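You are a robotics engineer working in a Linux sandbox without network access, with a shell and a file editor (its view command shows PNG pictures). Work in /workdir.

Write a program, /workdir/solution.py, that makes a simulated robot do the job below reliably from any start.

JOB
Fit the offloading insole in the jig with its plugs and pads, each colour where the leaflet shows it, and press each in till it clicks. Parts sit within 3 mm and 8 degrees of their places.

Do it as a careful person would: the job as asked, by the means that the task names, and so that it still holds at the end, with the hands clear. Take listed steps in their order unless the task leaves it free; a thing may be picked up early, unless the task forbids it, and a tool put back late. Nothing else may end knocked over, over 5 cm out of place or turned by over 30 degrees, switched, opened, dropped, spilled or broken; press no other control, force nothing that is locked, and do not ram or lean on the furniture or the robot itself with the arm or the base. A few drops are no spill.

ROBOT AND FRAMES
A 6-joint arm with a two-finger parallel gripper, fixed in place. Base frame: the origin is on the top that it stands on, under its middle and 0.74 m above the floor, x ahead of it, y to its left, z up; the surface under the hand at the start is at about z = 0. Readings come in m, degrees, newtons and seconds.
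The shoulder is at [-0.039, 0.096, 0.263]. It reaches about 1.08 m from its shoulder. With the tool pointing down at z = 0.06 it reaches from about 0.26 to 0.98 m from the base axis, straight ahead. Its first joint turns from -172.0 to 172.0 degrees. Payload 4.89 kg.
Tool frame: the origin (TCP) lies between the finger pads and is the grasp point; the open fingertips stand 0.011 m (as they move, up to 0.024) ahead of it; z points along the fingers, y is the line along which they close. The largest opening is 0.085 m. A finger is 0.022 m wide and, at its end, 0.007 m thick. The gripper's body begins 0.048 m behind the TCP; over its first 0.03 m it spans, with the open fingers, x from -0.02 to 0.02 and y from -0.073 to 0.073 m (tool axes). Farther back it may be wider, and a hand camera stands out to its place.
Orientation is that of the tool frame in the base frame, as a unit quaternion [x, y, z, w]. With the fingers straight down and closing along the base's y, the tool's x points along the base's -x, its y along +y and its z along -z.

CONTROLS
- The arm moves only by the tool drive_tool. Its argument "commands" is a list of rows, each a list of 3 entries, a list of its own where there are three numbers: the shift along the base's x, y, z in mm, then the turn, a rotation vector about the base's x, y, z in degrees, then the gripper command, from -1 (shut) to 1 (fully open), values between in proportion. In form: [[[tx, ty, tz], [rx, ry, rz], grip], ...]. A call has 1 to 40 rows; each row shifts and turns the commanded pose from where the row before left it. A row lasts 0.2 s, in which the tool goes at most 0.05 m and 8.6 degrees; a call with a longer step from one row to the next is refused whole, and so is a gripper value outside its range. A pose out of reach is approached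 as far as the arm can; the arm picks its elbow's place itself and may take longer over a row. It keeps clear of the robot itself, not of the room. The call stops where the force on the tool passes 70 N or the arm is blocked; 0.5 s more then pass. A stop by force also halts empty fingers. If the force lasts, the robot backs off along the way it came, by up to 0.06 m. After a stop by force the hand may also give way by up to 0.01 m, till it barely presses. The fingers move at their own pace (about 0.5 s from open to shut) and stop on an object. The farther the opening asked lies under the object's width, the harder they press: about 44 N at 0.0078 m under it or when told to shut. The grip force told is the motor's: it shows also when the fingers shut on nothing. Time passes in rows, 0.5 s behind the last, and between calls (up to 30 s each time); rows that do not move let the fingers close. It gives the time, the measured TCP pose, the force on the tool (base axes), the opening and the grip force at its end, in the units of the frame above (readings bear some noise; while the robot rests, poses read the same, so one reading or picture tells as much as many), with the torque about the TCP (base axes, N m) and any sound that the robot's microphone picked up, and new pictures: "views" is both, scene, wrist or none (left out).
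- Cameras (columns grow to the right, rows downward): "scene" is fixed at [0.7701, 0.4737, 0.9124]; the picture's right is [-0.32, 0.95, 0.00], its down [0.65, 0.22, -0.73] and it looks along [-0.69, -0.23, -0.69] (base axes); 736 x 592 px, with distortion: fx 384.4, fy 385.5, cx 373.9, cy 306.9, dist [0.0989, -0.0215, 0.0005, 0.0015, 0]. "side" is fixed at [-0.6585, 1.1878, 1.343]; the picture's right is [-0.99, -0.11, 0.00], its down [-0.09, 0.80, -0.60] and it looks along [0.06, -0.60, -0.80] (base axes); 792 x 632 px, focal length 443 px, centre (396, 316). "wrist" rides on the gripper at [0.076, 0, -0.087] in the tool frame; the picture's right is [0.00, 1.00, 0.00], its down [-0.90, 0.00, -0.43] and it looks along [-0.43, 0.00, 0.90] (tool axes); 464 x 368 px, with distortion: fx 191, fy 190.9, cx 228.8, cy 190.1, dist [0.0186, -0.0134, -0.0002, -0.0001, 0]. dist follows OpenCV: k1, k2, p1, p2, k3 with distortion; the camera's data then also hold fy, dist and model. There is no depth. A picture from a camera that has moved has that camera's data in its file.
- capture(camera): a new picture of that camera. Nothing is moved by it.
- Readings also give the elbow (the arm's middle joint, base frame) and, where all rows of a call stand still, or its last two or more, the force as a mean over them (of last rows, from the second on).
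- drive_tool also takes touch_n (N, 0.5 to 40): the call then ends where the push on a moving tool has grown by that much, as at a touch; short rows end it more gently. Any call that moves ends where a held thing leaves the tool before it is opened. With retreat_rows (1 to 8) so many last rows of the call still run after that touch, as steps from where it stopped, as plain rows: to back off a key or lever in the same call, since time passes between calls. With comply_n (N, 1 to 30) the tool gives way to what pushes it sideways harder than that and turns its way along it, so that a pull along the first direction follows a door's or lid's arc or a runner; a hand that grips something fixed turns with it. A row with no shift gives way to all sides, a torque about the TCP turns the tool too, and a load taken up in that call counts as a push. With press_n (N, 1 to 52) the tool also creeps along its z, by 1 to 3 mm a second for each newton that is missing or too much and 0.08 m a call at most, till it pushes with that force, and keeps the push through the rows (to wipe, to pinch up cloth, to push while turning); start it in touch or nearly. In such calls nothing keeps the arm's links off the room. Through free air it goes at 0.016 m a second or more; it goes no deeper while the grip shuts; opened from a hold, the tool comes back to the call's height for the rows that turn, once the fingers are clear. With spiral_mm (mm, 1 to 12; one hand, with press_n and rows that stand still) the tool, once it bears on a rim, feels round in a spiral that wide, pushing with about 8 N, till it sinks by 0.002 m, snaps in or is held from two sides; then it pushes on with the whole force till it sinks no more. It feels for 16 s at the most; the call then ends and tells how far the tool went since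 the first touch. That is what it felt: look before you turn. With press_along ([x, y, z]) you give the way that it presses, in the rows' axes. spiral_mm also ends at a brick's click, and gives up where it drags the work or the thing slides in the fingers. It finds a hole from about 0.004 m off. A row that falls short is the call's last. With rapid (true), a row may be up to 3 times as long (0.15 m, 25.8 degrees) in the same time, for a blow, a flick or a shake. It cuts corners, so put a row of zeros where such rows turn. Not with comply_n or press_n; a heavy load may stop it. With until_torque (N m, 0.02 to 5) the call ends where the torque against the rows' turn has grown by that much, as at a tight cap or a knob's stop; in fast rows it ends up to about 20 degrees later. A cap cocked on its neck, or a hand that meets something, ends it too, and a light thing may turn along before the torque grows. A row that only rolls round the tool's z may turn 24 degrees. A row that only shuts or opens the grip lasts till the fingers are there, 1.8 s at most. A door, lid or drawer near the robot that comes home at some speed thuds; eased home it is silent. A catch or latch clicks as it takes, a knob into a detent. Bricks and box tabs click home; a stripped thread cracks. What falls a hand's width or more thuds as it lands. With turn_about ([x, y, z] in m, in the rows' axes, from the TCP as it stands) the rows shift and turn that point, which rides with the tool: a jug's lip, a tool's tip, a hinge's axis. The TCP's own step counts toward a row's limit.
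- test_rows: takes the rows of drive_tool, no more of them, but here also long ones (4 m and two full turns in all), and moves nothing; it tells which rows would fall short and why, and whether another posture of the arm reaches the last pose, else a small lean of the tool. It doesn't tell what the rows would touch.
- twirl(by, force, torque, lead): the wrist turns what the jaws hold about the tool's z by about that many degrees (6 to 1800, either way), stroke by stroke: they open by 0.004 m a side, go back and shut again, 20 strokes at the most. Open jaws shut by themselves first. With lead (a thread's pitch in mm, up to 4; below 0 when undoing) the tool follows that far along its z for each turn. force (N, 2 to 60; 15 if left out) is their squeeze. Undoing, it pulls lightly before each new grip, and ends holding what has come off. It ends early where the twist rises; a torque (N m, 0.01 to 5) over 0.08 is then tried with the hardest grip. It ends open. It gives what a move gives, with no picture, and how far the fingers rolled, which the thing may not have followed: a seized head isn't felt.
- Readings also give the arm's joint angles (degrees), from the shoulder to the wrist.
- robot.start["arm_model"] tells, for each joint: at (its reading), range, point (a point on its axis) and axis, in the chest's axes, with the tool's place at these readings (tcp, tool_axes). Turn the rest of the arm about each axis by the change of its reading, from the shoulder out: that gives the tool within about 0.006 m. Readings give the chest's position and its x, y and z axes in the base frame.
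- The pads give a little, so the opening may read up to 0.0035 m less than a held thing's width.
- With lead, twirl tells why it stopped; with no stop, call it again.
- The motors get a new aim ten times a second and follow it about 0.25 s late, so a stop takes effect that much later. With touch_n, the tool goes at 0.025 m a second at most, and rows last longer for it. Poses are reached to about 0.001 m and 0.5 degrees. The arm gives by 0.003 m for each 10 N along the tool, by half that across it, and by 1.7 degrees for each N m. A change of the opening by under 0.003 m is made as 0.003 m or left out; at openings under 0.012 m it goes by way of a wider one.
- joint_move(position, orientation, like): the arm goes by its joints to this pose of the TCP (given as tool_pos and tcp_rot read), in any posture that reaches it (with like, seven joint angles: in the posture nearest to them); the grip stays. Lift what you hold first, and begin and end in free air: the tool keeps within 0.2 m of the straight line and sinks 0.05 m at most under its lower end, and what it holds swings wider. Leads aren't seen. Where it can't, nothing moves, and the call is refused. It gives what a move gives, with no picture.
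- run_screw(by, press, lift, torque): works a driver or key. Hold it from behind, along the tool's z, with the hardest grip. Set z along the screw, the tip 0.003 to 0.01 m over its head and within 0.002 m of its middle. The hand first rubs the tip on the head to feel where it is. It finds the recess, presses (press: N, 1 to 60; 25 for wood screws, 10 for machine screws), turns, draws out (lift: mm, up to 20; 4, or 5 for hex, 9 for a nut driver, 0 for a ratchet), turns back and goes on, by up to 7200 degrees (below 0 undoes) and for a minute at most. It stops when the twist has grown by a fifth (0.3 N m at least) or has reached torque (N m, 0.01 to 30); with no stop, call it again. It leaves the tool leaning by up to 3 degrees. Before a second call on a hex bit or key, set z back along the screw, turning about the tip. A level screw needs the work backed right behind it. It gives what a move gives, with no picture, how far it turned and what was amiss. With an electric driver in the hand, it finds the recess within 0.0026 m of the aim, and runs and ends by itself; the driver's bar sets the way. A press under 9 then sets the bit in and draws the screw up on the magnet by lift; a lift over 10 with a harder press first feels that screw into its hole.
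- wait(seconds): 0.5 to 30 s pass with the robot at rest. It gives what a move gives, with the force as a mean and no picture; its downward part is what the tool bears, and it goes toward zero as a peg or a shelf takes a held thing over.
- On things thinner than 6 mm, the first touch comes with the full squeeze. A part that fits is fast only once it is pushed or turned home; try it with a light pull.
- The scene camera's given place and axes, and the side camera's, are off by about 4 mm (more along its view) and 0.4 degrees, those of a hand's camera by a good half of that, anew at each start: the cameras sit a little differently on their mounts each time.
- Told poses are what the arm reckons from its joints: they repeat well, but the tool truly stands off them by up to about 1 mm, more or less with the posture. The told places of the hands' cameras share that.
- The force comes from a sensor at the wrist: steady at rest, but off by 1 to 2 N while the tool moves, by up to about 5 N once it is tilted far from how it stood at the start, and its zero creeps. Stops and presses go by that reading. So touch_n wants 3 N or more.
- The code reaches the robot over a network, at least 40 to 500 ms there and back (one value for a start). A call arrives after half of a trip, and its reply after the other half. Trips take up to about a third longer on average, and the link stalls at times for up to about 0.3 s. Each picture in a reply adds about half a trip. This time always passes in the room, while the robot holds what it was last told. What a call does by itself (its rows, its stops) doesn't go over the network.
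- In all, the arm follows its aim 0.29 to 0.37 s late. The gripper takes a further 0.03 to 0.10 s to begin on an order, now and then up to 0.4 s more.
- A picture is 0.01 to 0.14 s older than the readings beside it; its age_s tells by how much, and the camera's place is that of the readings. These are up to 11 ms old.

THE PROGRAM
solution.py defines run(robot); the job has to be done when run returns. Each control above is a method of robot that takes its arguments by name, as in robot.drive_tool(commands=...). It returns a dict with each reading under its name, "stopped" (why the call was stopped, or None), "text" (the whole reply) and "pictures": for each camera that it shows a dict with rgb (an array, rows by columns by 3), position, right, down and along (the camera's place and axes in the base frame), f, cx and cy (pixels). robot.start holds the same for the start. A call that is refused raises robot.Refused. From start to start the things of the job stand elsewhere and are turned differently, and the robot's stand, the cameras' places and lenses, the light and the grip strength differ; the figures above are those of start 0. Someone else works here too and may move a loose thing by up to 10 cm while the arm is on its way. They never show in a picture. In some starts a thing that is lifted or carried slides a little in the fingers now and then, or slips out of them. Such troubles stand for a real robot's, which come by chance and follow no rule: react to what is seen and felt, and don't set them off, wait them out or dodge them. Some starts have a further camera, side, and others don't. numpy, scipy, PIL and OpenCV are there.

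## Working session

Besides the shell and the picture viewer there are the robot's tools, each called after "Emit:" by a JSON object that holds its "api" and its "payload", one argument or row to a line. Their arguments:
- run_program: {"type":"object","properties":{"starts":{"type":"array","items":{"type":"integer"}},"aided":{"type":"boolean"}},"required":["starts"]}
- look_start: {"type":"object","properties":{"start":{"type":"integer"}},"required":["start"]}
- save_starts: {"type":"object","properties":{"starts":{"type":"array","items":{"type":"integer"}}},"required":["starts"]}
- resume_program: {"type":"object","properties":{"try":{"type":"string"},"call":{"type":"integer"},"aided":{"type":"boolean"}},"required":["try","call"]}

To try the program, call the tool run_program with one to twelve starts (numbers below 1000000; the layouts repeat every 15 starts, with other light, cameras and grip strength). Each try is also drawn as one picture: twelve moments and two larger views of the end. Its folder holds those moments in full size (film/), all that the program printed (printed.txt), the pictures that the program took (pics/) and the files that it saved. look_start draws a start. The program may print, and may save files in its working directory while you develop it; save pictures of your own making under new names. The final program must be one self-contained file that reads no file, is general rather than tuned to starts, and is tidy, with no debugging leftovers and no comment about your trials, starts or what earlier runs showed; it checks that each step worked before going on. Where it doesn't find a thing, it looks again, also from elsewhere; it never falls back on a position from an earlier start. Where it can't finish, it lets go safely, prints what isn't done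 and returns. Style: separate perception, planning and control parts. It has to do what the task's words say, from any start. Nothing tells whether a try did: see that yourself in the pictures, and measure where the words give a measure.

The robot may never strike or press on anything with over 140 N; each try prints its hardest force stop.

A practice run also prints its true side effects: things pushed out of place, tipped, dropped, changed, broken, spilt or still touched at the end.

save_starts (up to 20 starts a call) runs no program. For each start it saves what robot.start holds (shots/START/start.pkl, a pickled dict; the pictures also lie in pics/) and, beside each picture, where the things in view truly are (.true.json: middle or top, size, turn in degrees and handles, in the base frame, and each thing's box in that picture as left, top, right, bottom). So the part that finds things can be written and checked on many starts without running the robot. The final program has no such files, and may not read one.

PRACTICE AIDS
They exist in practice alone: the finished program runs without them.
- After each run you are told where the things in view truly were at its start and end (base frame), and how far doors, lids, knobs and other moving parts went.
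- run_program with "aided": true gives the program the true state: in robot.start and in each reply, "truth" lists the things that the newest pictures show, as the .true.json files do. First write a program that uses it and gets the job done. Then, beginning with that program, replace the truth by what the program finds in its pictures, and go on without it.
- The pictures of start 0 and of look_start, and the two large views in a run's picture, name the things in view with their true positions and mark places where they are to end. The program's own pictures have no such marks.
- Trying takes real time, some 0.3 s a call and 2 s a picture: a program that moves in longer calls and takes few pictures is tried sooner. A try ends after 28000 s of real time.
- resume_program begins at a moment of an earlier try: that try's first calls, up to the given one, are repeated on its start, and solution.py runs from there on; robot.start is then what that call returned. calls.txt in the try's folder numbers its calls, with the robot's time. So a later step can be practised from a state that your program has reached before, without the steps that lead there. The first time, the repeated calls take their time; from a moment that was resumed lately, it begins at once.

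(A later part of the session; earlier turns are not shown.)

```bash
cd /workdir; cat src/30_reach.py src/32_grasp.py
```

```text
# ======================================================================================
# Planning: reach, clearance and routes
# ======================================================================================

@dataclass(frozen=True)
class Stance:
    """The wrist's posture and the jaws' opening. The flipped wrist reaches nearer to the base."""
    flipped: bool
    opening: float = REST_OPENING


class Kinematics:
    """The arm with its elbow up; the link lengths come from the robot's own model."""

    def __init__(self, start):
        model = start["arm_model"]
        point, axis = np.array(model["point"]), np.array(model["axis"])
        tcp, tool_z = np.array(model["tcp"]), np.array(model["tool_axes"])[2]
        self.origin = point[0] + start["chest position"]
        self.limits = np.array(model["range"])[[0, 1, 3, 4, 5, 6]]
        self.limits[2, 0] += 6
        self.upper_arm = np.linalg.norm(np.cross(point[3] - point[1], axis[1]))
        self.forearm = np.linalg.norm(np.cross(point[4] - point[3], axis[1]))
        self.hand = (tcp - point[5]) @ tool_z
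        self.wrist = abs((point[5] - tcp) @ axis[5])
        self.offset = (point[5] - point[0]) @ axis[1]

    def solve(self, tool, flipped):
        """The six joint angles and the links' corners for a tool pose; None if out of reach."""
        z, sign = tool.R[:, 2], -1 if flipped else 1
        hub = tool.p - self.hand * z - self.origin
        radius = np.hypot(hub[0], hub[1])
        if radius < self.offset + 0.02:
            return None
        pan = np.arctan2(hub[1], hub[0]) - np.arcsin(self.offset / radius)
        out, side = np.array([np.cos(pan), np.sin(pan), 0]), np.array([-np.sin(pan), np.cos(pan), 0])
        back = sign * unit(out * z[2] - UP * (out @ z))
        knuckle = hub + self.wrist * back
        r, h = knuckle @ out, knuckle[2]
        cosine = (r * r + h * h - self.upper_arm ** 2 - self.forearm ** 2) / (2 * self.upper_arm * self.forearm)
        if abs(cosine) > 1 or abs(z @ side) > 0.93:
            return None
        bend = np.arccos(cosine)
        lift = np.arctan2(r, h) - np.arctan2(self.forearm * np.sin(bend), self.upper_arm + self.forearm * cosine)
        pitch = lift + bend - np.arctan2(back[2], -back @ out)
        roll = np.arctan2(-tool.R[:, 1] @ back, tool.R[:, 0] @ back)
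        angles = np.degrees([pan, lift, bend, pitch, sign * np.arccos(z @ side), roll])
        angles[3] = self.limits[3].mean() + wrap(angles[3] - self.limits[3].mean())
        elbow, shoulder = self.upper_arm * (np.sin(lift) * out + np.cos(lift) * UP), self.offset * side
        return angles, self.origin + np.array([shoulder, shoulder + elbow, elbow, knuckle - shoulder, knuckle, hub])


def box_distance(points, low, high):
    out = np.maximum(np.subtract(low, points), np.subtract(points, high))
    return np.linalg.norm(np.maximum(out, 0), axis=-1) + np.minimum(out.max(axis=-1), 0)


def segment_distance(points, a, b):
    a, b = np.asarray(a, float), np.asarray(b, float)
    t = np.clip((points - a) @ (b - a) / ((b - a) @ (b - a)), 0, 1)
    return np.linalg.norm(points - a - t[:, None] * (b - a), axis=-1)


def chain(a, b, count, radius):
    """Balls (x, y, z, radius) along a link."""
    return np.c_[np.linspace(a, b, count), np.full(count, radius)]


HAND_BALLS = np.array([
    (0, 0, -0.21, 0.045), (0, 0, -0.17, 0.043), (0, 0, -0.135, 0.041), (0, 0, -0.105, 0.04), (0, 0, -0.07, 0.026),
    (0, 0.047, -0.065, 0.026), (0, -0.047, -0.065, 0.026), (0, 0.05, -0.035, 0.02), (0, -0.05, -0.035, 0.02),
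    (0.082, 0, -0.1, 0.027), (0.055, 0, -0.125, 0.025)])


def finger_corners(opening):
    tip = fingertip_reach(opening)
    return np.array([(x * FINGER_WIDTH / 2, side * (opening / 2 + y), tip - z) for x in (-1, 1) for side in (-1, 1)
                     for y, z in ((0, 0), (FINGER_THICKNESS, 0), (0.014, 0.012), (0.018, 0.03))])


class Room:
    """What the arm has to keep clear of, and routes that do."""

    MARGIN = 0.012
    TRAVEL_HEIGHT = 0.075

    def __init__(self, kinematics):
        self.kinematics = kinematics
        self.insole = None
        self.leaflet = None
        self.leaflet_play = 0.0
        self.heaps = np.zeros((0, 4))
        self.parts = np.zeros((0, 4))
        self.random = np.random.default_rng(1)

    def wall_distance(self, points):
        """Distances from the tall things: the robot's stand with its mast, and the leaflet."""
        distance = np.minimum.reduce([
            box_distance(points, [-0.125, -0.217, 0.068], [0.152, 0.127, 0.1]),
            box_distance(points, [-0.11, -0.2, 0], [0.13, 0.11, 0.1]),
            segment_distance(points, [-0.085, -0.17, 0.1], [-0.085, -0.17, 1.1]) - 0.03])
        if self.leaflet is None:
            return distance
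        local, half = self.leaflet.inv()(points), LEAFLET_WIDTH / 2 + 2 * self.leaflet_play
        stand = box_distance(local, [-half, 0, 0], [half, LEAFLET_DEPTH, LEAFLET_HEIGHT])
        return np.minimum(distance, np.maximum(stand, local @ SHEET.R[:, 2]) - self.leaflet_play)

    def ground_distance(self, points):
        """Distances from the low things: boards, jig, cloth and loose parts."""
        distance = points[:, 2] - BOARD_TOP
        if self.insole is not None:
            jig = box_distance(self.insole.inv()(points), [*JIG[0], -INSOLE_TOP], [*JIG[2], 0.008])
            distance = np.minimum(distance, jig)
        posts = np.vstack([self.heaps, self.parts])
        if len(posts):
            aside = np.linalg.norm(points[:, None, :2] - posts[:, :2], axis=-1) - posts[:, 2]
            above = points[:, 2:] - posts[:, 3]
            distance = np.minimum(distance, np.hypot(np.maximum(aside, 0), np.maximum(above, 0)).min(axis=1))
        return distance

    def clearance(self, tool, stance, working=False):
        """The least gap of the arm at a pose; fingers at work are let down among the low things."""
        solution = self.kinematics.solve(tool, stance.flipped)
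        if solution is None:
            return -1.0
        angles, corner = solution
        limits, origin = self.kinematics.limits, self.kinematics.origin
        hand = np.c_[tool(HAND_BALLS[:, :3]), HAND_BALLS[:, 3]]
        wrist = np.vstack([chain(corner[3], corner[4], 4, 0.055), chain(corner[4], corner[5], 3, 0.055), hand])
        body = np.vstack([chain(corner[0], corner[1], 8, 0.06), chain(corner[2], corner[3], 9, 0.045), wrist])
        whole = np.vstack([body, np.pad(tool(finger_corners(stance.opening)), ((0, 0), (0, 1)))])
        low, column = body if working else whole, (origin - 0.16 * UP, origin + 0.02 * UP)
        return min(
            2 * MM * (np.minimum(angles - limits[:, 0], limits[:, 1] - angles).min() - 3),
            (self.wall_distance(whole[:, :3]) - whole[:, 3]).min(),
            (self.ground_distance(low[:, :3]) - low[:, 3]).min(),
            (segment_distance(wrist[:, :3], *column) - 0.065 - wrist[:, 3]).min(),
            (segment_distance(hand[:, :3], *column) - 0.085 - hand[:, 3]).min(),
            (segment_distance(wrist[:, :3], origin, corner[0]) - 0.065 - wrist[:, 3]).min(),
            (segment_distance(wrist[:, :3], corner[0], corner[1]) - 0.05 - wrist[:, 3]).min(),
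            (segment_distance(hand[2:, :3], corner[2], corner[3]) - 0.045 - hand[2:, 3]).min())

    def postures_at(self, point):
        """The wrist postures in which the hand, pointing down and with some room to turn, gets there."""
        return [flipped for flipped in (False, True) if sum(
            self.clearance(Pose(hand_down(yaw), [*point[:2], z]), Stance(flipped), working=True) > self.MARGIN
            for yaw in range(0, 360, 30) for z in (0.045, 0.08)) >= 6]

    def in_line_of_sight(self, eye, point):
        gaps = self.wall_distance(np.linspace(eye, point, 16))
        return gaps[:-2].min() > min(0.006, gaps[-1])

    def coordinates(self, tool, flipped):
        """Position, heading (counted on through full turns, as the last joint winds) and lean."""
        lean = shortest_turn(-UP, tool.R[:, 2])
        heading = Pose(lean.T @ tool.R @ FINGERS_DOWN).yaw
        solution = self.kinematics.solve(tool, flipped)
        if solution is not None:
            wound = solution[0][0] - solution[0][5] + 180 * flipped
            heading = wound + wrap(heading - wound)
        return np.r_[tool.p, heading, rotvec(lean)[:2]]

    def routes(self, start, goal, stance):
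        """Lists of tool poses, a row apart, that lead clear of everything to the goal; plain ones first."""
        a, b = self.coordinates(start, stance.flipped), self.coordinates(goal, stance.flipped)
        ends = [(pose.p, max(self.clearance(pose, stance), -0.02) - 2 * MM) for pose in (start, goal)]

        def clear(coordinates):
            pose = pose_at(coordinates)
            need = min(self.MARGIN, *(gap + 0.15 * np.linalg.norm(pose.p - end) for end, gap in ends))
            return self.clearance(pose, stance) > need

        plain = self.detours(a, b, start.R[:, 2], goal.R[:, 2])
        for corners in itertools.chain(plain, (self.explore(a, b, clear) for _ in range(3))):
            if corners is None:
                return
            path = [point for first, second in zip(corners, corners[1:]) for point in leg(first, second)]
            if all(map(clear, path[::3])) and all(map(clear, path)):
                yield [pose_at(point) for point in path]

    def explore(self, a, b, clear):
        """Corners from a to b, found by growing a random tree from each end till they meet; or None."""
        trees = [[[a]], [[b]]]

        def grow(tree, aim):
            branch = min(tree, key=lambda corners: np.linalg.norm((corners[-1] - aim) / ROW))
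            reached = list(itertools.takewhile(clear, leg(branch[-1], aim)))
            if reached:
                tree.append(branch + reached[-1:])
            return branch + reached[-1:]

        for attempt in range(400):
            one, other = trees[attempt % 2], trees[1 - attempt % 2]
            aim = one[self.random.integers(len(one))][-1] + self.random.normal(size=6) * [0.08, 0.08, 0.06, 30, 10, 10]
            aim[2], aim[4:] = np.clip(aim[2], self.TRAVEL_HEIGHT, 0.4), np.clip(aim[4:], -40, 40)
            out = grow(one, aim)
            back = grow(other, out[-1])
            if np.allclose(out[-1], back[-1]):
                return straightened((out + back[-2::-1])[::-1 if attempt % 2 else 1], clear)
        return None

    def detours(self, a, b, a_axis, b_axis):
        """Corner lists from a to b: straight, then raised, drawn back, or swung round the base."""
        if np.linalg.norm(a[:3] - b[:3]) < 0.14 or min(a[2], b[2]) > self.TRAVEL_HEIGHT:
            yield [a, b]
        centre = self.kinematics.origin[:2]
        for height, back, radius in itertools.product((self.TRAVEL_HEIGHT, 0.13, 0.2, 0.36), (0, 0.09),
                                                      (None, 0.33, 0.45)):
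            first, last = a - np.r_[back * a_axis, 0, 0, 0], b - np.r_[back * b_axis, 0, 0, 0]
            up, down = first.copy(), last.copy()
            up[2], down[2] = max(first[2], height), max(last[2], height)
            between = np.linspace(up, down, 5 if radius else 0)
            if radius:
                bearings = np.linspace(*(np.arctan2(*(end[:2] - centre)[::-1]) for end in (up, down)), 5)
                between[:, :2] = centre + radius * np.c_[np.cos(bearings), np.sin(bearings)]
            yield [a, first, up, *between, down, last, b]

    def flip_places(self, tool):
        """Poses with room all round for turning the wrist over, the handiest first."""
        places = []
        for bearing, radius in itertools.product(range(-110, 120, 10), (0.34, 0.4)):
            point = self.kinematics.origin * [1, 1, 0] + turn("z", bearing) @ [radius, 0, 0.18]
            place = Pose(hand_down(bearing + 70), point)
            if self.insole.inv()(point)[1] < 0.1 and all(
                    self.clearance(place, Stance(flipped)) > self.MARGIN for flipped in (False, True)):
                room = min(self.wall_distance(point[None] + 0.05 * UP)[0], 0.3)
                places.append((0.15 * np.linalg.norm(point - tool.p) - room, place))
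        return [place for _, place in sorted(places, key=lambda entry: entry[0])]


ROW = np.array([0.04, 0.04, 0.04, 7.5, 7.5, 7.5])


def pose_at(coordinates):
    return Pose(from_rotvec([*coordinates[4:], 0]) @ hand_down(coordinates[3]), coordinates[:3])


def leg(a, b):
    """Coordinates a row apart from a to b."""
    d = (b - a) / ROW
    rows = max(np.linalg.norm(d[:3]), abs(d[3]) + np.hypot(d[4], d[5]))
    return np.linspace(a, b, int(np.ceil(rows - 1e-3)) + 1)[1:]


def straightened(corners, clear):
    """The corners without those that a clear straight leg cuts off."""
    kept = [0]
    while kept[-1] < len(corners) - 1:
        onward = range(len(corners) - 1, kept[-1] + 1, -1)
        kept.append(next((k for k in onward if all(map(clear, leg(corners[kept[-1]], corners[k])))), kept[-1] + 1))
    return [corners[k] for k in kept]


def viewpoints(point, distance, slant, mount, heading, firm_heading=False, taken=()):
    """Tool poses that show a point above the fingers in the picture, with their costs.

    The line of sight should be slant degrees off the vertical and unlike those already taken.
    """
    options = []
    for swing, tilt, side in itertools.product(range(-150, 181, 30), range(-30, 46, 15), (-32, 0, 32)):
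        R = hand_down(heading + swing) @ turn("y", -tilt)
        sight = R @ mount.R @ unit([np.tan(np.radians(side)), -0.4, 1])
        cost = abs(angle_between(sight, -UP) - slant) / 6 + abs(tilt) / 25
        cost += abs(swing) / 15 + abs(side) / 16 if firm_heading else abs(swing) / 70
        cost += sum(max(0.0, 45 - angle_between(sight, other)) / 6 for other in taken)
        for stretch in (1, 1.2, 1.5, 2):
            tool = Pose(R, point - sight * distance * stretch - R @ mount.p)
            options.append((cost + 9 * np.log(stretch), tool))
    return options


# ======================================================================================
# Planning: grasps
# ======================================================================================

APPROACH = 0.03
HOVER = 0.016
FITTING_BITE = 0.5 * MM


@dataclass
class Grip:
    """Two opposite places on a part's wall; a firm grip has a jaw flat on a side."""
    across: np.ndarray
    middle: np.ndarray
    width: float
    firm: bool

    def tool(self, roll=0, offset=0.0, bite=0.0):
        """The tool in the part's frame, rolled about the jaws' line, its tips a bite past the middle."""
        z = turn(self.across, roll) @ -UP
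        x = np.cross(self.across, z)
        return Pose(np.c_[x, self.across, z], self.middle - offset * x + (bite - fingertip_reach(self.width)) * z)


@functools.lru_cache(maxsize=None)
def grips_of(shape):
    sides = np.roll(shape.outline, -1, axis=0) - shape.outline
    normals = np.round(np.degrees(np.arctan2(-sides[:, 0], sides[:, 1])), 2)
    grips = []
    for bearing in np.unique(np.r_[normals, normals + 180, np.arange(0, 360, 15)] % 360):
        along, across, _ = turn("z", bearing - 90).T
        t, s = shape.outline @ along[:2], shape.outline @ across[:2]
        faces = [t[s > s.max() - 0.05 * MM], t[s < s.min() + 0.05 * MM]]
        low, high = max(face.min() for face in faces), min(face.max() for face in faces)
        firm = low < high + 0.5 * MM and max(map(len, faces)) > 1
        if low - high < min(0.012, 0.35 * np.ptp(s)):
            slack = max(0.0, 5 * MM - abs(high - low) / 2) if firm else 0.0
            at = (low + high) / 2 + np.clip(shape.centroid @ along - (low + high) / 2, -slack, slack)
            grips.append(Grip(across, at * along + (s.max() + s.min()) / 2 * across + shape.centre, np.ptp(s), firm))
    return grips


def free_gap(terrain, tool, width, bites=(0.0,)):
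    """For each further advance of the tool, the widest room beside the part that the fingers have."""
    gaps = np.zeros(len(bites))
    for gap in (2.5 * MM, 5 * MM):
        section = [(y, 0) for y in np.linspace(0, gap + FINGER_THICKNESS, 5)] + [(gap + 0.014, 0.012), (0, 0.015)]
        skin = np.array([(x, side * (width / 2 + y), fingertip_reach(width) - z) for y, z in section
                         for x in np.linspace(-FINGER_WIDTH / 2, FINGER_WIDTH / 2, 5) for side in (-1, 1)])
        points = tool(skin) + np.multiply.outer(bites, tool.R[:, 2])[:, None]
        gaps[(points[..., 2] - terrain.under(points)).min(axis=1) > 1 * MM] = gap
    return gaps


def backed_off(tool, distance=APPROACH):
    return tool.shifted(-distance * tool.R[:, 2])


@dataclass
class Plan:
    """Where to take a part and where to bring it; hold is the part's pose in the tool's frame."""
    pick: Pose
    drop: Pose
    hold: Pose
    width: float
    stance: Stance


def workable(room, tool, stance):
    return all(room.clearance(pose, stance, working=True) > 3 * MM for pose in (tool, backed_off(tool)))


def routable(room, plan, tool_now, flipped_now):
    """Whether clear routes lead to a plan's pick and on to its drop."""
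    start = tool_now if plan.stance.flipped == flipped_now else room.flip_places(tool_now)[0]
    stops = [start, backed_off(plan.pick), plan.drop.shifted(APPROACH * UP)]
    return all(next(room.routes(a, b, plan.stance), None) is not None for a, b in zip(stops, stops[1:]))


def untried(pick, tried):
    return all(np.linalg.norm(pick.step_from(other) / [1, 1, 1, 2, 2, 2]) > 12 for other in tried)


def plan_fitting(part, socket, room, tool_now, flipped, tried):
    """A straight grip from above on an upright part that also reaches its socket, or None."""
    mouth, narrowest = socket.mouth(room.insole), min(grip.width for grip in grips_of(part.shape))
    heading = lambda tool: room.coordinates(tool, flipped)[3]
    options = []
    for grip in grips_of(part.shape):
        grasp = grip.tool(bite=FITTING_BITE)
        pick = part.pose @ grasp
        gap = free_gap(part.terrain, pick, grip.width)[0]
        stance = Stance(flipped, grip.width + 2 * gap)
        if grip.firm and grip.width < 1.12 * narrowest and gap and untried(pick, tried) and workable(room, pick, stance):
            for equivalent in part.shape.equivalents():
                drop = mouth @ equivalent @ grasp
                behind_camera = np.linalg.norm((drop([0.08, 0, 0]) - room.insole.p)[:2])
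                cost = (abs(heading(pick) - heading(tool_now)) / 200 + abs(heading(drop) - heading(pick)) / 100
                        + behind_camera / 0.08 + (grip.width - narrowest - gap) / MM)
                options.append((cost, Plan(pick, drop, (equivalent @ grasp).inv() @ equivalent, grip.width, stance)))
    options.sort(key=lambda option: option[0])
    return next((plan for _, plan in options
                 if workable(room, plan.drop, plan.stance) and routable(room, plan, tool_now, flipped)), None)


def best_release(shape, hold, width):
    """The tool's tilt that leaves a held part most nearly upright: cost, tilt and the tool's height."""
    tilts = np.arange(-60, 26, 5)
    ups = -np.c_[np.sin(np.radians(tilts)), np.zeros(len(tilts)), np.cos(np.radians(tilts))]
    lean = np.degrees(np.arccos(np.clip(ups @ hold.R[:, 2], -1, 1)))
    heights = hold(shape.points) @ ups.T
    lowest = np.minimum(heights.min(axis=0), (finger_corners(width) @ ups.T).min(axis=0) - MM)
    fall = heights.min(axis=0) - lowest
    on_long_side = np.ptp(heights, axis=0) < 1.3 * min(grip.width for grip in grips_of(shape))
    outcome = np.minimum.reduce([np.where(lean < 32, lean / 10, 99),
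                                 np.where(on_long_side, 12 + np.abs(lean - 85) / 5, 99), 24 + (180 - lean) / 8])
    costs = outcome + fall / (1.5 * MM) + 99 * (fall > 5 * MM) + np.abs(tilts) / 40
    k = np.argmin(costs)
    return costs[k], tilts[k], -lowest[k]


def awkward_grasps(part):
    """Grasps on a part however it lies, each with the best way to put it down; the best first."""
    bites = np.arange(4, -3.1, -1) * MM
    contact = np.linspace(-4.5, 4.5, 10) * MM
    options = []
    for grip, roll in itertools.product(grips_of(part.shape), range(-180, 180, 10)):
        axes = (part.pose @ grip.tool(roll)).R
        dip, cant, lean = (angle_between(axis, UP) - rest for axis, rest in zip(axes.T, (90, 90, 180)))
        cant, lean = abs(cant), abs(lean)
        if lean > 62 or cant > 38 or dip > 35:
            continue
        for offset in (-6 * MM, -3 * MM, 0, 3 * MM, 6 * MM):
            gaps = np.minimum(free_gap(part.terrain, part.pose @ grip.tool(roll, offset), grip.width, bites),
                              (MAX_OPENING - grip.width) / 2)
            for k in np.flatnonzero(gaps)[:3:2]:
                grasp = grip.tool(roll, offset, bites[k])
                line = grasp.inv()(grip.middle + np.outer(contact, UP))
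                held = np.sum((np.abs(line[:, 0]) < FINGER_WIDTH / 2) & (line[:, 2] < fingertip_reach(grip.width)))
                if held >= 2:
                    cost, tilt, height = best_release(part.shape, grasp.inv(), grip.width)
                    cost += (max(0, 7 - held) * 0.8 + max(0, 2 - bites[k] / MM) * 0.6 + lean / 40 + cant / 15
                             + 1.0 * (not grip.firm) + abs(offset) / 0.012 + (5 * MM - gaps[k]) / 0.002)
                    options.append((cost, grasp, grip.width, gaps[k], tilt, height))
    return sorted((option for option in options if option[0] < 90), key=lambda option: option[0])


def plan_release(room, spots, hold, shape, tilt, height, tool_now, stance):
    """The tool pose that puts a held part down on the first of the spots that it can reach."""
    heading = room.coordinates(tool_now, stance.flipped)[3]
    for spot, swing in itertools.product(spots, sorted(range(-150, 181, 30), key=abs)):
        R = hand_down(heading + swing) @ turn("y", -tilt)
        drop = Pose(R, spot - R @ hold(shape.centre) * [1, 1, 0] + height * UP)
        if room.clearance(drop, stance, working=True) > 6 * MM and workable(room, drop, stance):
            return drop
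    return None


def plan_moving(part, room, spots, tool_now, flipped_now, tried):
    """A plan that brings a part to a free spot, as nearly upright as one grip can; or None."""
    options = [(option[0] + 2.5 * (flipped != flipped_now), flipped, *option[1:])
               for option in awkward_grasps(part) for flipped in (False, True)]
    for _, flipped, grasp, width, gap, tilt, height in sorted(options, key=lambda option: option[0]):
        pick, stance = part.pose @ grasp, Stance(flipped, width + 2 * gap)
        if untried(pick, tried) and workable(room, pick, stance):
            drop = plan_release(room, spots[flipped], grasp.inv(), part.shape, tilt, height, pick, stance)
            plan = Plan(pick, drop, grasp.inv(), width, stance)
            if drop is not None and routable(room, plan, tool_now, flipped_now):
                return plan
    return None
```

```bash
cd /workdir; cat src/40_arm.py src/42_job.py
```

```text
# ======================================================================================
# Control: the arm
# ======================================================================================

class Setback(Exception):
    """A move didn't work out; the step can be tried afresh."""


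class InsoleMoved(Setback):
    """The insole has to be found again."""


class Unfinished(Exception):
    """A step can't be done."""


def lift(height):
    """A step straight up."""
    return np.r_[0, 0, height / MM, 0, 0, 0]


def circling(radius):
    """Steps out to a level circle (mm), round it with a slight twisting, and back to its middle."""
    a = np.radians(np.arange(0, 406, 45))
    points = radius * np.c_[np.cos(a), np.sin(a), np.zeros((len(a), 3)), 0.6 * np.sin(2 * a)]
    return list(np.diff(np.pad(points, ((1, 1), (0, 0))), axis=0))


class Arm:
    """The robot's moves and senses in terms of poses.

    Rows are steps of the commanded pose, which the tool trails a little, so both are kept.
    """

    TRAIL = np.array([0.55, 0.55, 0.55, 0.3, 0.3, 0.3])

    def __init__(self, robot):
        self.robot = robot
        self.room = Room(Kinematics(robot.start))
        self.asked = MAX_OPENING
        self.clicks = 0
        self.camera_offset = Pose()
        self.mounts = []
        self.read(robot.start)
        self.hand_view(robot.start["pictures"]["wrist"])
        self.commanded = self.tool

    def read(self, reading):
        self.reading = reading
        self.tool = Pose(Rotation.from_quat(reading["tcp_rot"]).as_matrix(), reading["tool_pos"])
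        self.opening = reading["gripper_width"]
        self.flipped = reading["joint angles"][5] < 0
        self.halted = reading["stopped"] or next(
            (line for line in reading["text"].splitlines() if line.startswith("out of reach")), None)
        self.clicks += any(line.startswith("heard") and ("snap" in line or "click" in line)
                           for line in reading["text"].splitlines())

    @property
    def mount(self):
        """The hand camera's told pose in the tool's frame, averaged over the readings' noise."""
        return self.mounts[0].nudged(np.mean([mount.step_from(self.mounts[0]) for mount in self.mounts], axis=0))

    def hand_view(self, picture):
        view = View(picture)
        self.mounts.append(self.tool.inv() @ view.told)
        self.tool = view.tool = view.told @ self.mount.inv()
        view.camera, view.opening = view.told @ self.camera_offset, self.opening
        return view

    def look(self):
        return self.hand_view(self.robot.capture(camera="wrist")["pictures"]["wrist"])

    def rows(self, steps):
        grip = float(np.clip(2 * self.asked / MAX_OPENING - 1, -1, 1))
        return [[list(map(float, step[:3])), list(map(float, step[3:])), grip] for step in steps]

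    def drive(self, steps, **options):
        """Runs steps (mm and degrees) as rows; tells whether they ran to their end."""
        for first in range(0, len(steps), 40):
            self.read(self.robot.drive_tool(commands=self.rows(steps[first:first + 40]), **options))
            if self.halted:
                self.commanded = self.tool
                return False
        self.commanded = functools.reduce(Pose.nudged, steps, self.commanded)
        if np.linalg.norm(self.reading["force"]) < 3.5:
            self.commanded = self.tool.nudged(np.clip(self.commanded.step_from(self.tool), -self.TRAIL, self.TRAIL))
        return True

    def steps_to(self, goal, length, start=None):
        step = goal.step_from(start or self.commanded)
        count = int(max(np.linalg.norm(step[:3]) * MM / length, np.linalg.norm(step[3:]) / 7.5)) + 1
        return [step / count] * count

    def line(self, goal, length=0.02):
        return self.drive(self.steps_to(goal, length))

    def line_up(self, goal):
        """Goes to a goal close by and corrects what the tool is then off sideways."""
        self.line(goal, 6 * MM)
        for _ in range(2):
            error = goal.step_from(self.tool) * [1, 1, 0, 0, 0, 0]
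            if np.abs(error).max() > 0.55:
                self.drive([0.8 * error * (np.abs(error) > 0.55)])

    def rise(self, height, length=0.02):
        return self.line(self.commanded.shifted(height * UP), length)

    @property
    def upward_force(self):
        return self.reading["force"][2]

    def feel(self, goal, slow=6 * MM, force=4):
        """Goes straight to a goal, the last stretch slowly; tells how far short a touch stopped it."""
        way = unit(goal.p - self.commanded.p)
        near = goal.shifted(-way * min(slow, np.linalg.norm(goal.p - self.commanded.p) / 2))
        if self.drive(self.steps_to(near, 4 * MM) + self.steps_to(goal, 1 * MM, near), touch_n=force):
            return 0.0
        return max(0.0, (goal.p - self.tool.p) @ way)

    def grip(self, opening):
        self.asked = opening
        self.drive([lift(0)])

    def holds(self, width):
        return -4 * MM < self.opening - width < 3 * MM and self.reading["finger_force"] > 4

    def steps_along(self, path):
        return [b.step_from(a) for a, b in zip([self.commanded] + path, path)]

    def accepts(self, path):
        """Whether the robot itself, which is stricter about its own body, can follow a path."""
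        if all(np.linalg.norm((pose.p - self.room.kinematics.origin)[:2]) > 0.3 for pose in path):
            return True
        steps = self.steps_along(path[::-(len(path) // 40 + 1)][::-1])
        return "every row is in reach" in self.robot.test_rows(commands=self.rows(steps))["text"]

    def go(self, goal, opening=None):
        """Goes by a clear route, with the jaws as they are or set to an opening on the way."""
        self.asked = self.asked if opening is None else opening
        routes = self.room.routes(self.commanded, goal, Stance(self.flipped, max(self.asked, self.opening)))
        path = next(filter(self.accepts, routes), None)
        if path is None:
            raise Setback("there is no clear route")
        if not self.drive(self.steps_along(path) or [lift(0)]):
            raise Setback(f"the arm didn't get there ({self.halted})")

    def set_posture(self, flipped):
        """Turns the wrist over, with an empty hand and in free air, if it isn't that way yet."""
        if flipped == self.flipped:
            return
        for place in self.room.flip_places(self.tool)[:9:2]:
            angles = self.room.kinematics.solve(place, flipped)[0]
            self.go(place, REST_OPENING)
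            try:
                self.read(self.robot.joint_move(position=place.p.tolist(), like=np.insert(angles, 2, 0).tolist(),
                                                orientation=Rotation.from_matrix(place.R).as_quat().tolist()))
            except self.robot.Refused:
                continue
            self.commanded = self.tool
            if flipped == self.flipped:
                return
        raise Setback("the wrist didn't turn over")

    def view(self, point, distance, slant=0, heading=None, taken=()):
        """Brings the hand camera to the best free viewpoint of a point and takes a picture."""
        mount, failures = self.mount @ self.camera_offset, 0
        now = self.room.coordinates(self.tool, self.flipped)[3]
        options = viewpoints(point, distance, slant, mount, now if heading is None else heading,
                             heading is not None, taken)
        options = [(cost + 12 * (flipped != self.flipped), flipped, tool)
                   for cost, tool in options for flipped in (False, True)]
        for _, flipped, tool in sorted(options, key=lambda option: option[0]):
            if (self.room.clearance(tool, Stance(flipped)) > Room.MARGIN
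                    and self.room.in_line_of_sight(tool(mount.p), point)):
                try:
                    self.set_posture(flipped)
                    self.go(tool, REST_OPENING)
                    return self.look()
                except Setback:
                    failures += 1
                    if failures > 5:
                        break
        raise Setback("there is no free viewpoint")


# ======================================================================================
# Control: finding the kit and its parts
# ======================================================================================

class Scout:
    """Moves the hand camera about and keeps track of where everything is."""

    def __init__(self, arm):
        self.arm, self.room = arm, arm.room
        self.palette = None
        self.sightings = []
        self.false_leads = []
        self.spots = []
        self.filled = []

    def rough_insoles(self):
        """Likely poses of the insole: from the first pictures, then from a sweep of the hand camera."""
        for name, picture in sorted(self.arm.robot.start["pictures"].items()):
            view = View(picture)
            if name == "wrist":
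                view.tool, view.opening = self.arm.tool, self.arm.opening
            yield search_insole(view)
        for bearing in (0, 45, 90, -45, -90):
            self.room.insole = self.room.leaflet = None
            self.arm.rise(0.36 - self.arm.tool.p[2])
            self.arm.go(Pose(hand_down(bearing), turn("z", bearing) @ [0.5, 0, 0.36]), REST_OPENING)
            yield search_insole(self.arm.look())

    def find_insole(self):
        for score, insole in self.rough_insoles():
            if score > 0.4:
                self.room.insole, self.room.leaflet_play = insole, 0.03
                self.room.leaflet = insole @ Pose(p=[0.01, 0.21, -INSOLE_TOP])
                if self.measure_insole():
                    return
        raise Unfinished("the insole was not found")

    def measure_insole(self):
        """Views the insole from all sides, which also calibrates the camera's mount and colours."""
        score, insole = search_insole(self.arm.view(self.room.insole.p, 0.24), self.room.insole.p[:2], 0.3, 3 * MM)
        if score < 0.4:
            return False
        self.room.insole = insole
        views, fits = [], []
        for swing in (90, 0, -90, 180, 45, -135):
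            view = self.arm.view(insole.p, 0.16, 5, insole.yaw + swing)
            fit, share = fit_insole(view, insole, [6, 6, 6, 1, 1, 3], hidden=view.hand_mask(), reaches=(10, 6, 4, 2, 1.5))
            if share > 0.7:
                views.append(view)
                fits.append(fit)
            if len(views) == 4:
                break
        if len(views) < 3:
            return False
        self.arm.camera_offset, self.room.insole = calibrate(views, fits, fits[0].pose)
        for view in views:
            view.camera = view.told @ self.arm.camera_offset
        self.palette = Palette(insole_colour(views, self.room.insole))
        self.spots += [spot for view in views for spot in free_spots(view, self.palette, self.room.insole)]
        return True

    def read_leaflet(self):
        """The sockets with their colours, in the order of the leaflet's steps."""
        for (distance, slant), aside in itertools.product(((0.17, 35), (0.14, 50), (0.24, 40)), (0, -0.04, 0.04)):
            guess = self.room.leaflet
            try:
                view = self.arm.view(guess(on_plan([0, 0]) + [aside, 0, 0]), distance, slant, guess.yaw + 90)
            except Setback:
                continue
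            leaflet = locate_leaflet(view, self.palette, guess)
            if leaflet is not None:
                self.room.leaflet, self.room.leaflet_play = leaflet, 3 * MM
                colours = read_colours(view, self.palette, leaflet)
                if colours is not None:
                    return sorted(colours.items(), key=lambda step: STEP_ORDER.index(step[1]))
        raise Unfinished("the leaflet could not be read")

    def note(self, view):
        """Replaces what was known of the area in view by what this picture shows."""
        insole = self.room.insole
        seated = [socket.mouth(insole)(socket.shape.points - POCKET_DEPTH * UP) for socket in self.filled]
        hidden = view.hand_mask() | view.fill([leaflet_solid(self.room.leaflet)] + seated, 1)
        fresh = sight_parts(view, self.palette, hidden)
        for sighting in fresh:
            x, y, _ = insole.inv()(sighting.position)
            by_the_stops = -0.02 < cv2.pointPolygonTest(np.float32(INSOLE_EDGE), (x, y), True) < 0.004
            sighting.doubt += 2 * (by_the_stops and sighting.colour in ("yellow", "orange"))
            sighting.doubt += 10 * (max(0, abs(x) - 0.55) + max(0, abs(y - 0.03) - 0.2))
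        fresh = [sighting for sighting in fresh if sighting.doubt < 3]

        def outdated(old):
            around = old.position + 0.025 * np.array([[1, 1, 0], [1, -1, 0], [-1, 1, 0], [-1, -1, 0]])
            return (well_seen(view, around) & (view.look_up(around, hidden)[0] == 0)).all() or any(
                new.colour == old.colour and np.linalg.norm(new.position - old.position) < 0.02 for new in fresh)
        self.keep([old for old in self.sightings if not outdated(old)] + fresh)
        return fresh

    def keep(self, sightings):
        self.sightings = sightings
        self.room.parts = np.array([[*s.position[:2], SHAPE_OF[s.colour].radius + 4 * MM, 0.032]
                                    for s in sightings if s.doubt < 1.5]).reshape(-1, 4)

    def expect(self, colour, position):
        self.keep(self.sightings + [Sighting(colour, position)])

    def survey(self, places, distance, swing=0):
        for x, y in places:
            try:
                view = self.arm.view(self.room.insole([x, y, 0]), distance, 5, self.room.insole.yaw + swing)
            except Setback:
                continue
            self.note(view)
            self.spots += free_spots(view, self.palette, self.room.insole)
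            self.room.heaps = np.vstack([self.room.heaps, find_heaps(view, self.palette, self.room.insole)])

    def survey_boards(self):
        self.survey([(0.24, 0.04), (0.42, 0.04), (-0.24, 0.04), (-0.42, 0.04)], 0.29)

    def leads(self, colour, near):
        """The sightings of a colour that are still worth a closer look, the likeliest first."""
        def doubt(sighting):
            return sighting.doubt + sum(name == colour and np.linalg.norm(place - sighting.position) < 0.015
                                        for name, place in self.false_leads)
        leads = [sighting for sighting in self.sightings if sighting.colour == colour and doubt(sighting) < 3]
        return sorted(leads, key=lambda s: max(doubt(s), 0.5) + min(np.linalg.norm(s.position - near), 0.5) * 3)

    def search(self, colour, near):
        """The best lead for a colour; looks further and further afield until there is one."""
        x, y, _ = self.room.insole.inv()(near)
        sweeps = [([(x, min(y, 0.12))], 0.29, 180)]
        sweeps += [([(along, 0.03)], 0.29, 180) for along in sorted((-0.45, -0.23, 0, 0.23, 0.45), key=lambda a: abs(a - x))]
        sweeps += [([(along, across)], 0.22, swing) for across, swing in ((0.17, 90), (-0.15, -90))
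                   for along in (-0.55, -0.33, -0.11, 0.11, 0.33, 0.55)]
        for sweep in sweeps:
            leads = self.leads(colour, near)
            if leads and leads[0].doubt < 1.5:
                break
            self.survey(*sweep)
        leads = self.leads(colour, near)
        if not leads:
            raise Unfinished(f"no {colour} part was found")
        return leads[0]

    def measure(self, lead):
        """Looks at a lead from several sides and returns the part that lies there."""
        colour, shape = lead.colour, SHAPE_OF[lead.colour]
        view = self.arm.view(lead.position, 0.18)
        self.keep([sighting for sighting in self.sightings if sighting is not lead])
        fresh = [sighting for sighting in self.note(view) if sighting.colour == colour]
        target = min(fresh, key=lambda s: np.linalg.norm(s.position - lead.position) + 0.02 * s.doubt, default=None)
        if target is None or np.linalg.norm(target.position - lead.position) > 0.05:
            self.false_leads.append((colour, lead.position))
            raise Setback(f"the {colour} part isn't where it was")

        outlines = [Outline(target.blob, view.hand_mask())]
        close_up = 0.045 + 2.2 * shape.radius
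        for distance, slant in ((0.12, 33), (0.12, 33), (close_up, 33) if shape.flat_top else (0.12, 40)):
            self.add_outline(outlines, distance, slant)
        pose, misfit = fit_part(shape, outlines)
        if misfit > 2.1 or not -4 * MM < pose(shape.points)[:, 2].min() < INSOLE_TOP + 8 * MM:
            self.false_leads.append((colour, target.position))
            raise Setback(f"what was seen doesn't match the {colour} part")

        known = True
        if shape.flat_top:
            evidence = right_way_up(shape, pose, outlines[-1])
            while abs(evidence) < 1 and len(outlines) < 8:
                self.add_outline(outlines, close_up, 33)
                evidence += right_way_up(shape, pose, outlines[-1])
            pose, known = (pose if evidence > -0.1 else shape.overturned(pose)), evidence != 0
        self.keep([sighting for sighting in self.sightings if sighting is not target])
        terrain = Terrain(target, self.sightings, self.palette, self.room.insole, pose.p)
        return Part(colour, shape, pose, terrain, known)

    def add_outline(self, outlines, distance, slant):
        blobs = [outline.blob for outline in outlines]
        middle = triangulate(blobs)
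        view = self.arm.view(middle, distance, slant, taken=[middle - blob.view.camera.p for blob in blobs[-2:]])
        pixel, scale = view.project(middle), view.focal[0] / np.linalg.norm(middle - view.camera.p)
        shape = SHAPE_OF[blobs[0].colour]
        near = [blob for blob in find_blobs(view, self.palette, blobs[0].colour, view.hand_mask(),
                                            0.15 * shape.area * scale ** 2)
                if np.linalg.norm(blob.pixel - pixel) < 0.025 * scale]
        if not near:
            self.false_leads.append((blobs[0].colour, middle))
            raise Setback(f"the {blobs[0].colour} part is out of sight")
        outlines.append(Outline(min(near, key=lambda blob: np.linalg.norm(blob.pixel - pixel)), view.hand_mask()))

    def spots_for(self, part_position, socket):
        """For each wrist posture, the free spots from which the socket can be reached, the handiest first."""
        goal = socket.mouth(self.room.insole).p
        at_goal = set(self.room.postures_at(goal))
        spots = [(spot, at_goal & set(self.room.postures_at(spot)))
                 for spot in np.unique(np.round(self.spots, 4), axis=0).reshape(-1, 3)
                 if all(np.linalg.norm(spot[:2] - post[:2]) > post[2] + 0.06 for post in self.room.parts)]
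        spots.sort(key=lambda entry: np.linalg.norm(entry[0] - goal) + np.linalg.norm(entry[0] - part_position))
        return {flipped: [spot for spot, postures in sorted(spots, key=lambda entry: flipped not in entry[1]) if postures]
                for flipped in (False, True)}

    def relocate_insole(self):
        """Finds the insole afresh near its last place."""
        view = self.arm.view(self.room.insole.p, 0.26)
        score, guess = search_insole(view, self.room.insole.p[:2], 0.3, 3 * MM)
        fit, share = fit_insole(view, guess, [6, 6, 1.5, 1, 0.5, 3], self.empty, view.hand_mask(), (8, 5, 3, 1.5))
        if score > 0.3 and share > 0.6:
            self.room.insole = fit.pose

    @property
    def empty(self):
        return [socket for socket in SOCKETS if socket not in self.filled]
```

```bash
cd /workdir; cat src/44_fitter.py
```

```text
# ======================================================================================
# Control: the job
# ======================================================================================

class Fitter:
    """Takes the parts to their sockets and presses them home."""

    ATTEMPTS = 14
    SQUEEZE = 7 * MM
    ENTRY = 2.9 * MM
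    MOST_FORCE = 57
    STIFFNESS = 10 / (3 * MM)

    def __init__(self, arm, scout):
        self.arm, self.scout, self.room = arm, scout, arm.room
        self.in_hand = None

    def fit(self, socket, colour):
        """Fits one part and tells whether it clicked; one that lies awkwardly is first set upright."""
        near, tried, nudged = socket.mouth(self.room.insole).p, [], False
        for _ in range(self.ATTEMPTS):
            try:
                lead = self.scout.search(colour, near)
                near = lead.position
                if np.linalg.norm((near - socket.middle(self.room.insole))[:2]) < 6 * MM and not nudged:
                    nudged = True
                    self.hover_over(socket)
                    return self.press(socket, colour)
                self.arm.set_posture(self.posture(near, socket))
                part = self.scout.measure(lead)
                now = self.arm.tool, self.arm.flipped
                plan = plan_fitting(part, socket, self.room, *now, tried) if part.upright else None
                if plan is not None:
                    self.take(part, plan, tried)
                    self.insert(socket, plan)
                    return self.press(socket, colour)
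                plan = plan_moving(part, self.room, self.scout.spots_for(part.position, socket), *now, tried)
                if plan is None:
                    raise Setback(f"there is no room to grip the {colour} part")
                self.take(part, plan, tried)
                near, nudged = self.put_down(plan.drop), False
            except Setback as setback:
                print(f"{socket.name}: {setback}; trying again")
                near = self.recover(socket, near)
                if isinstance(setback, InsoleMoved):
                    self.scout.relocate_insole()
        raise Unfinished(f"the {colour} part could not be fitted")

    def posture(self, position, socket):
        """Whether to flip the wrist so as to reach a part and, if it can be, its socket too."""
        at_part, at_socket = (self.room.postures_at(p) for p in (position, socket.middle(self.room.insole)))
        if not at_part:
            return bool(np.linalg.norm(position[:2]) < 0.5)
        return min(at_part, key=lambda flipped: (flipped not in at_socket, flipped != self.arm.flipped))

    def take(self, part, plan, tried):
        """Grips a part and lifts it; a pick that fails is noted as tried."""
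        arm = self.arm
        tried.append(plan.pick)
        self.scout.expect(part.colour, part.position)
        arm.set_posture(plan.stance.flipped)
        arm.go(backed_off(plan.pick), plan.stance.opening)
        if arm.feel(plan.pick, force=5) < 2.5 * MM:
            arm.grip(plan.width - self.SQUEEZE)
        if not arm.holds(plan.width):
            arm.grip(plan.stance.opening)
            arm.line(backed_off(plan.pick))
            raise Setback(f"the {part.colour} part wasn't gripped")
        tried.pop()
        self.scout.keep(self.scout.sightings[:-1])
        self.in_hand = (part, plan)
        plan.hold = plan.hold.shifted(arm.tool.inv()(plan.pick.p) * [1, 0, 1])
        arm.line(backed_off(plan.pick), 0.01)
        self.check_hold()

    def check_hold(self):
        part, plan = self.in_hand
        if not self.arm.holds(plan.width):
            raise Setback(f"the {part.colour} part slipped")

    def put_down(self, drop):
        """Lowers the held part till it touches, lets go, and tells where it lies."""
        arm, (part, plan) = self.arm, self.in_hand
        arm.go(drop.shifted(APPROACH * UP))
        arm.feel(drop.shifted(-0.8 * MM * UP), 12 * MM)
        place = arm.tool(plan.hold(part.shape.centre))
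        self.let_go(plan.width + 10 * MM)
        arm.line(backed_off(arm.commanded, 0.02).shifted(0.02 * UP), 0.01)
        self.scout.expect(part.colour, place)
        return place

    def let_go(self, opening):
        self.arm.grip(min(opening, MAX_OPENING))
        self.in_hand = None

    def recover(self, socket, near):
        """Frees the hand after a setback and tells where to look for the part next."""
        if self.in_hand is None:
            return near
        arm, (part, plan) = self.arm, self.in_hand
        _, tilt, height = best_release(part.shape, plan.hold, plan.width)
        spots = self.scout.spots_for(arm.tool.p, socket)[arm.flipped]
        drop = plan_release(self.room, spots, plan.hold, part.shape, tilt, height - 2 * MM, arm.tool, plan.stance)
        for place in (drop or plan.pick, plan.pick):
            if arm.reading["finger_force"] > 4:
                with contextlib.suppress(Setback):
                    return self.put_down(place)
        if arm.reading["finger_force"] > 4:
            arm.feel(Pose(arm.tool.R, [*arm.tool.p[:2], fingertip_reach(plan.width)]), 0.03)
            self.let_go(plan.width + 10 * MM)
            arm.rise(0.04)
        self.in_hand, place = None, np.r_[arm.tool([0, 0, 0.024])[:2], LYING_HEIGHT]
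        self.scout.expect(part.colour, place)
        return place

    def measure_hold(self, view, leeway, clutter=0):
        """Refines the held part's pose in the hand from a picture."""
        part, plan = self.in_hand
        hold = fit_held(view, part.shape, plan.hold, clutter)
        if hold is None or abs(hold.p[0] - plan.hold.p[0]) > leeway:
            raise Setback("the part has shifted in the fingers")
        plan.hold = hold

    def aim(self, socket, plan):
        """From a picture of both, the tool pose that puts the held part in its socket's mouth."""
        view, shape = self.arm.look(), socket.shape
        hidden = view.hand_mask() | view.fill([(view.tool @ plan.hold)(shape.points)], 5)
        insole, share = fit_insole(view, self.room.insole, [1.5, 1.5, 0.4, 0.1, 0.1, 0.3], self.scout.empty, hidden)
        if share < 0.6:
            raise InsoleMoved("the insole isn't where it was")
        before = plan.hold
        self.measure_hold(view, 1.2 * MM, rim_mask(view, insole.pose))
        held, mouth = view.tool @ before.nudged(plan.hold.step_from(before) / 2), socket.mouth(insole.pose)
        spin = turn("z", wrap(mouth.yaw - held.yaw, 360 / shape.symmetry))
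        return Pose(spin @ view.tool.R, mouth.p + spin @ (view.tool.p - held.p))

    def insert(self, socket, plan):
        """Brings the held part into the mouth of its pocket and lets go."""
        arm = self.arm
        self.measure_hold(arm.look(), 1.8 * MM)
        arm.go(plan.drop.shifted(APPROACH * UP))
        arm.line(plan.drop.shifted(HOVER * UP - 3 * MM * plan.drop.R[:, 0]), 0.008)
        self.check_hold()
        if not self.enter(self.aim(socket, plan)):
            arm.rise(HOVER, 4 * MM)
            raise Setback("the part doesn't enter its pocket")
        self.check_hold()
        self.let_go(plan.width + 6 * MM)
        arm.rise(socket.shape.height + 8 * MM, 0.008)

    def enter(self, mouth):
        """Lowers the part past the rim, circling while it bears on it; tells whether it is in.

        A load that circling doesn't shift, at some depth, is that of the fingertips on a neighbour.
        """
        arm, rest = self.arm, self.arm.upward_force
        arm.line_up(mouth.shifted(3 * MM * UP))
        arm.drive([lift((mouth.p[2] - self.ENTRY - arm.commanded.p[2]) / 4)] * 4)
        if arm.upward_force - rest < 2.5 and mouth.p[2] - arm.tool.p[2] > 1.8 * MM:
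            return True
        for radius, depth in ((1.3, 1.9 * MM), (1.9, 1.5 * MM), (2.6, 1.5 * MM)):
            self.check_hold()
            ease = lift(max(0.0, arm.upward_force - rest - 5) / self.STIFFNESS)
            arm.drive([ease, *circling(radius), -ease, lift(0)])
            if mouth.p[2] - arm.tool.p[2] > depth:
                return True
        return False

    def hover_over(self, socket):
        """Brings the empty hand over a socket."""
        arm, point = self.arm, socket.middle(self.room.insole)
        arm.set_posture(self.posture(point, socket))
        heading = self.room.coordinates(arm.tool, arm.flipped)[3]
        tools = [Pose(hand_down(heading + swing), point + 0.025 * UP) for swing in sorted(range(-150, 181, 30), key=abs)]
        tool = next((tool for tool in tools if workable(self.room, tool, Stance(arm.flipped))), tools[0])
        arm.go(tool.shifted(APPROACH * UP), REST_OPENING)

    def press(self, socket, colour):
        """Presses the part with the shut fingertips, harder by degrees; tells whether it clicked."""
        arm, clicks, middle = self.arm, self.arm.clicks, socket.middle(self.room.insole)
        seated = Pose(arm.commanded.R, middle + (socket.shape.height - POCKET_DEPTH + fingertip_reach(0)) * UP)
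        arm.asked = 0.0
        arm.drive(arm.steps_to(seated.shifted(0.015 * UP), 0.008) + [lift(0)] * 2)
        rest = arm.upward_force
        if not self.bed_in(seated):
            arm.rise(0.03)
            self.scout.expect(colour, middle)
            raise Setback("the part lies askew on its pocket")
        for _ in range(9):
            missing = self.MOST_FORCE - (arm.upward_force - rest)
            if arm.clicks > clicks or missing < 4:
                break
            arm.drive([lift(-min(10, missing) / self.STIFFNESS / 2)] * 2)
        arm.line(seated.shifted(0.035 * UP), 0.012)
        self.scout.filled.append(socket)
        self.scout.keep([s for s in self.scout.sightings if np.linalg.norm((s.position - middle)[:2]) > 8 * MM])
        return arm.clicks > clicks

    def bed_in(self, seated):
        """Feels for the part and nudges it while it stands too high; tells whether it has sunk in."""
        arm = self.arm
        for x, y in ((3, 0), (-3, 0), (0, 3), (0, -3), (0, 0)):
            if arm.feel(seated.shifted(-2 * MM * UP), 0.01, 5) < 6 * MM:
                return True
            slide = np.r_[seated.R @ [x, y, 0], 0, 0, 0]
            arm.drive([lift(-2 * MM)] * 2 + [slide, lift(0), lift(8 * MM), -slide])
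        return False


def run(robot):
    arm = Arm(robot)
    scout = Scout(arm)
    fitter = Fitter(arm, scout)
    undone = [socket.name for socket in SOCKETS]
    try:
        scout.find_insole()
        steps = scout.read_leaflet()
        scout.survey_boards()
        for socket, colour in steps:
            try:
                if not fitter.fit(socket, colour):
                    raise Unfinished(f"the {colour} part was pressed, but no click was heard")
                undone.remove(socket.name)
                print(f"{socket.name}: the {colour} part clicked in")
            except (Unfinished, Setback) as reason:
                print(f"{socket.name}: {reason}")
    except (Unfinished, Setback, robot.Refused) as reason:
        print(f"Stopped: {reason}")
    arm.rise(max(0.0, 0.15 - arm.tool.p[2]))
    print("Not done: " + ", ".join(undone) if undone else "All parts are fitted.")
```

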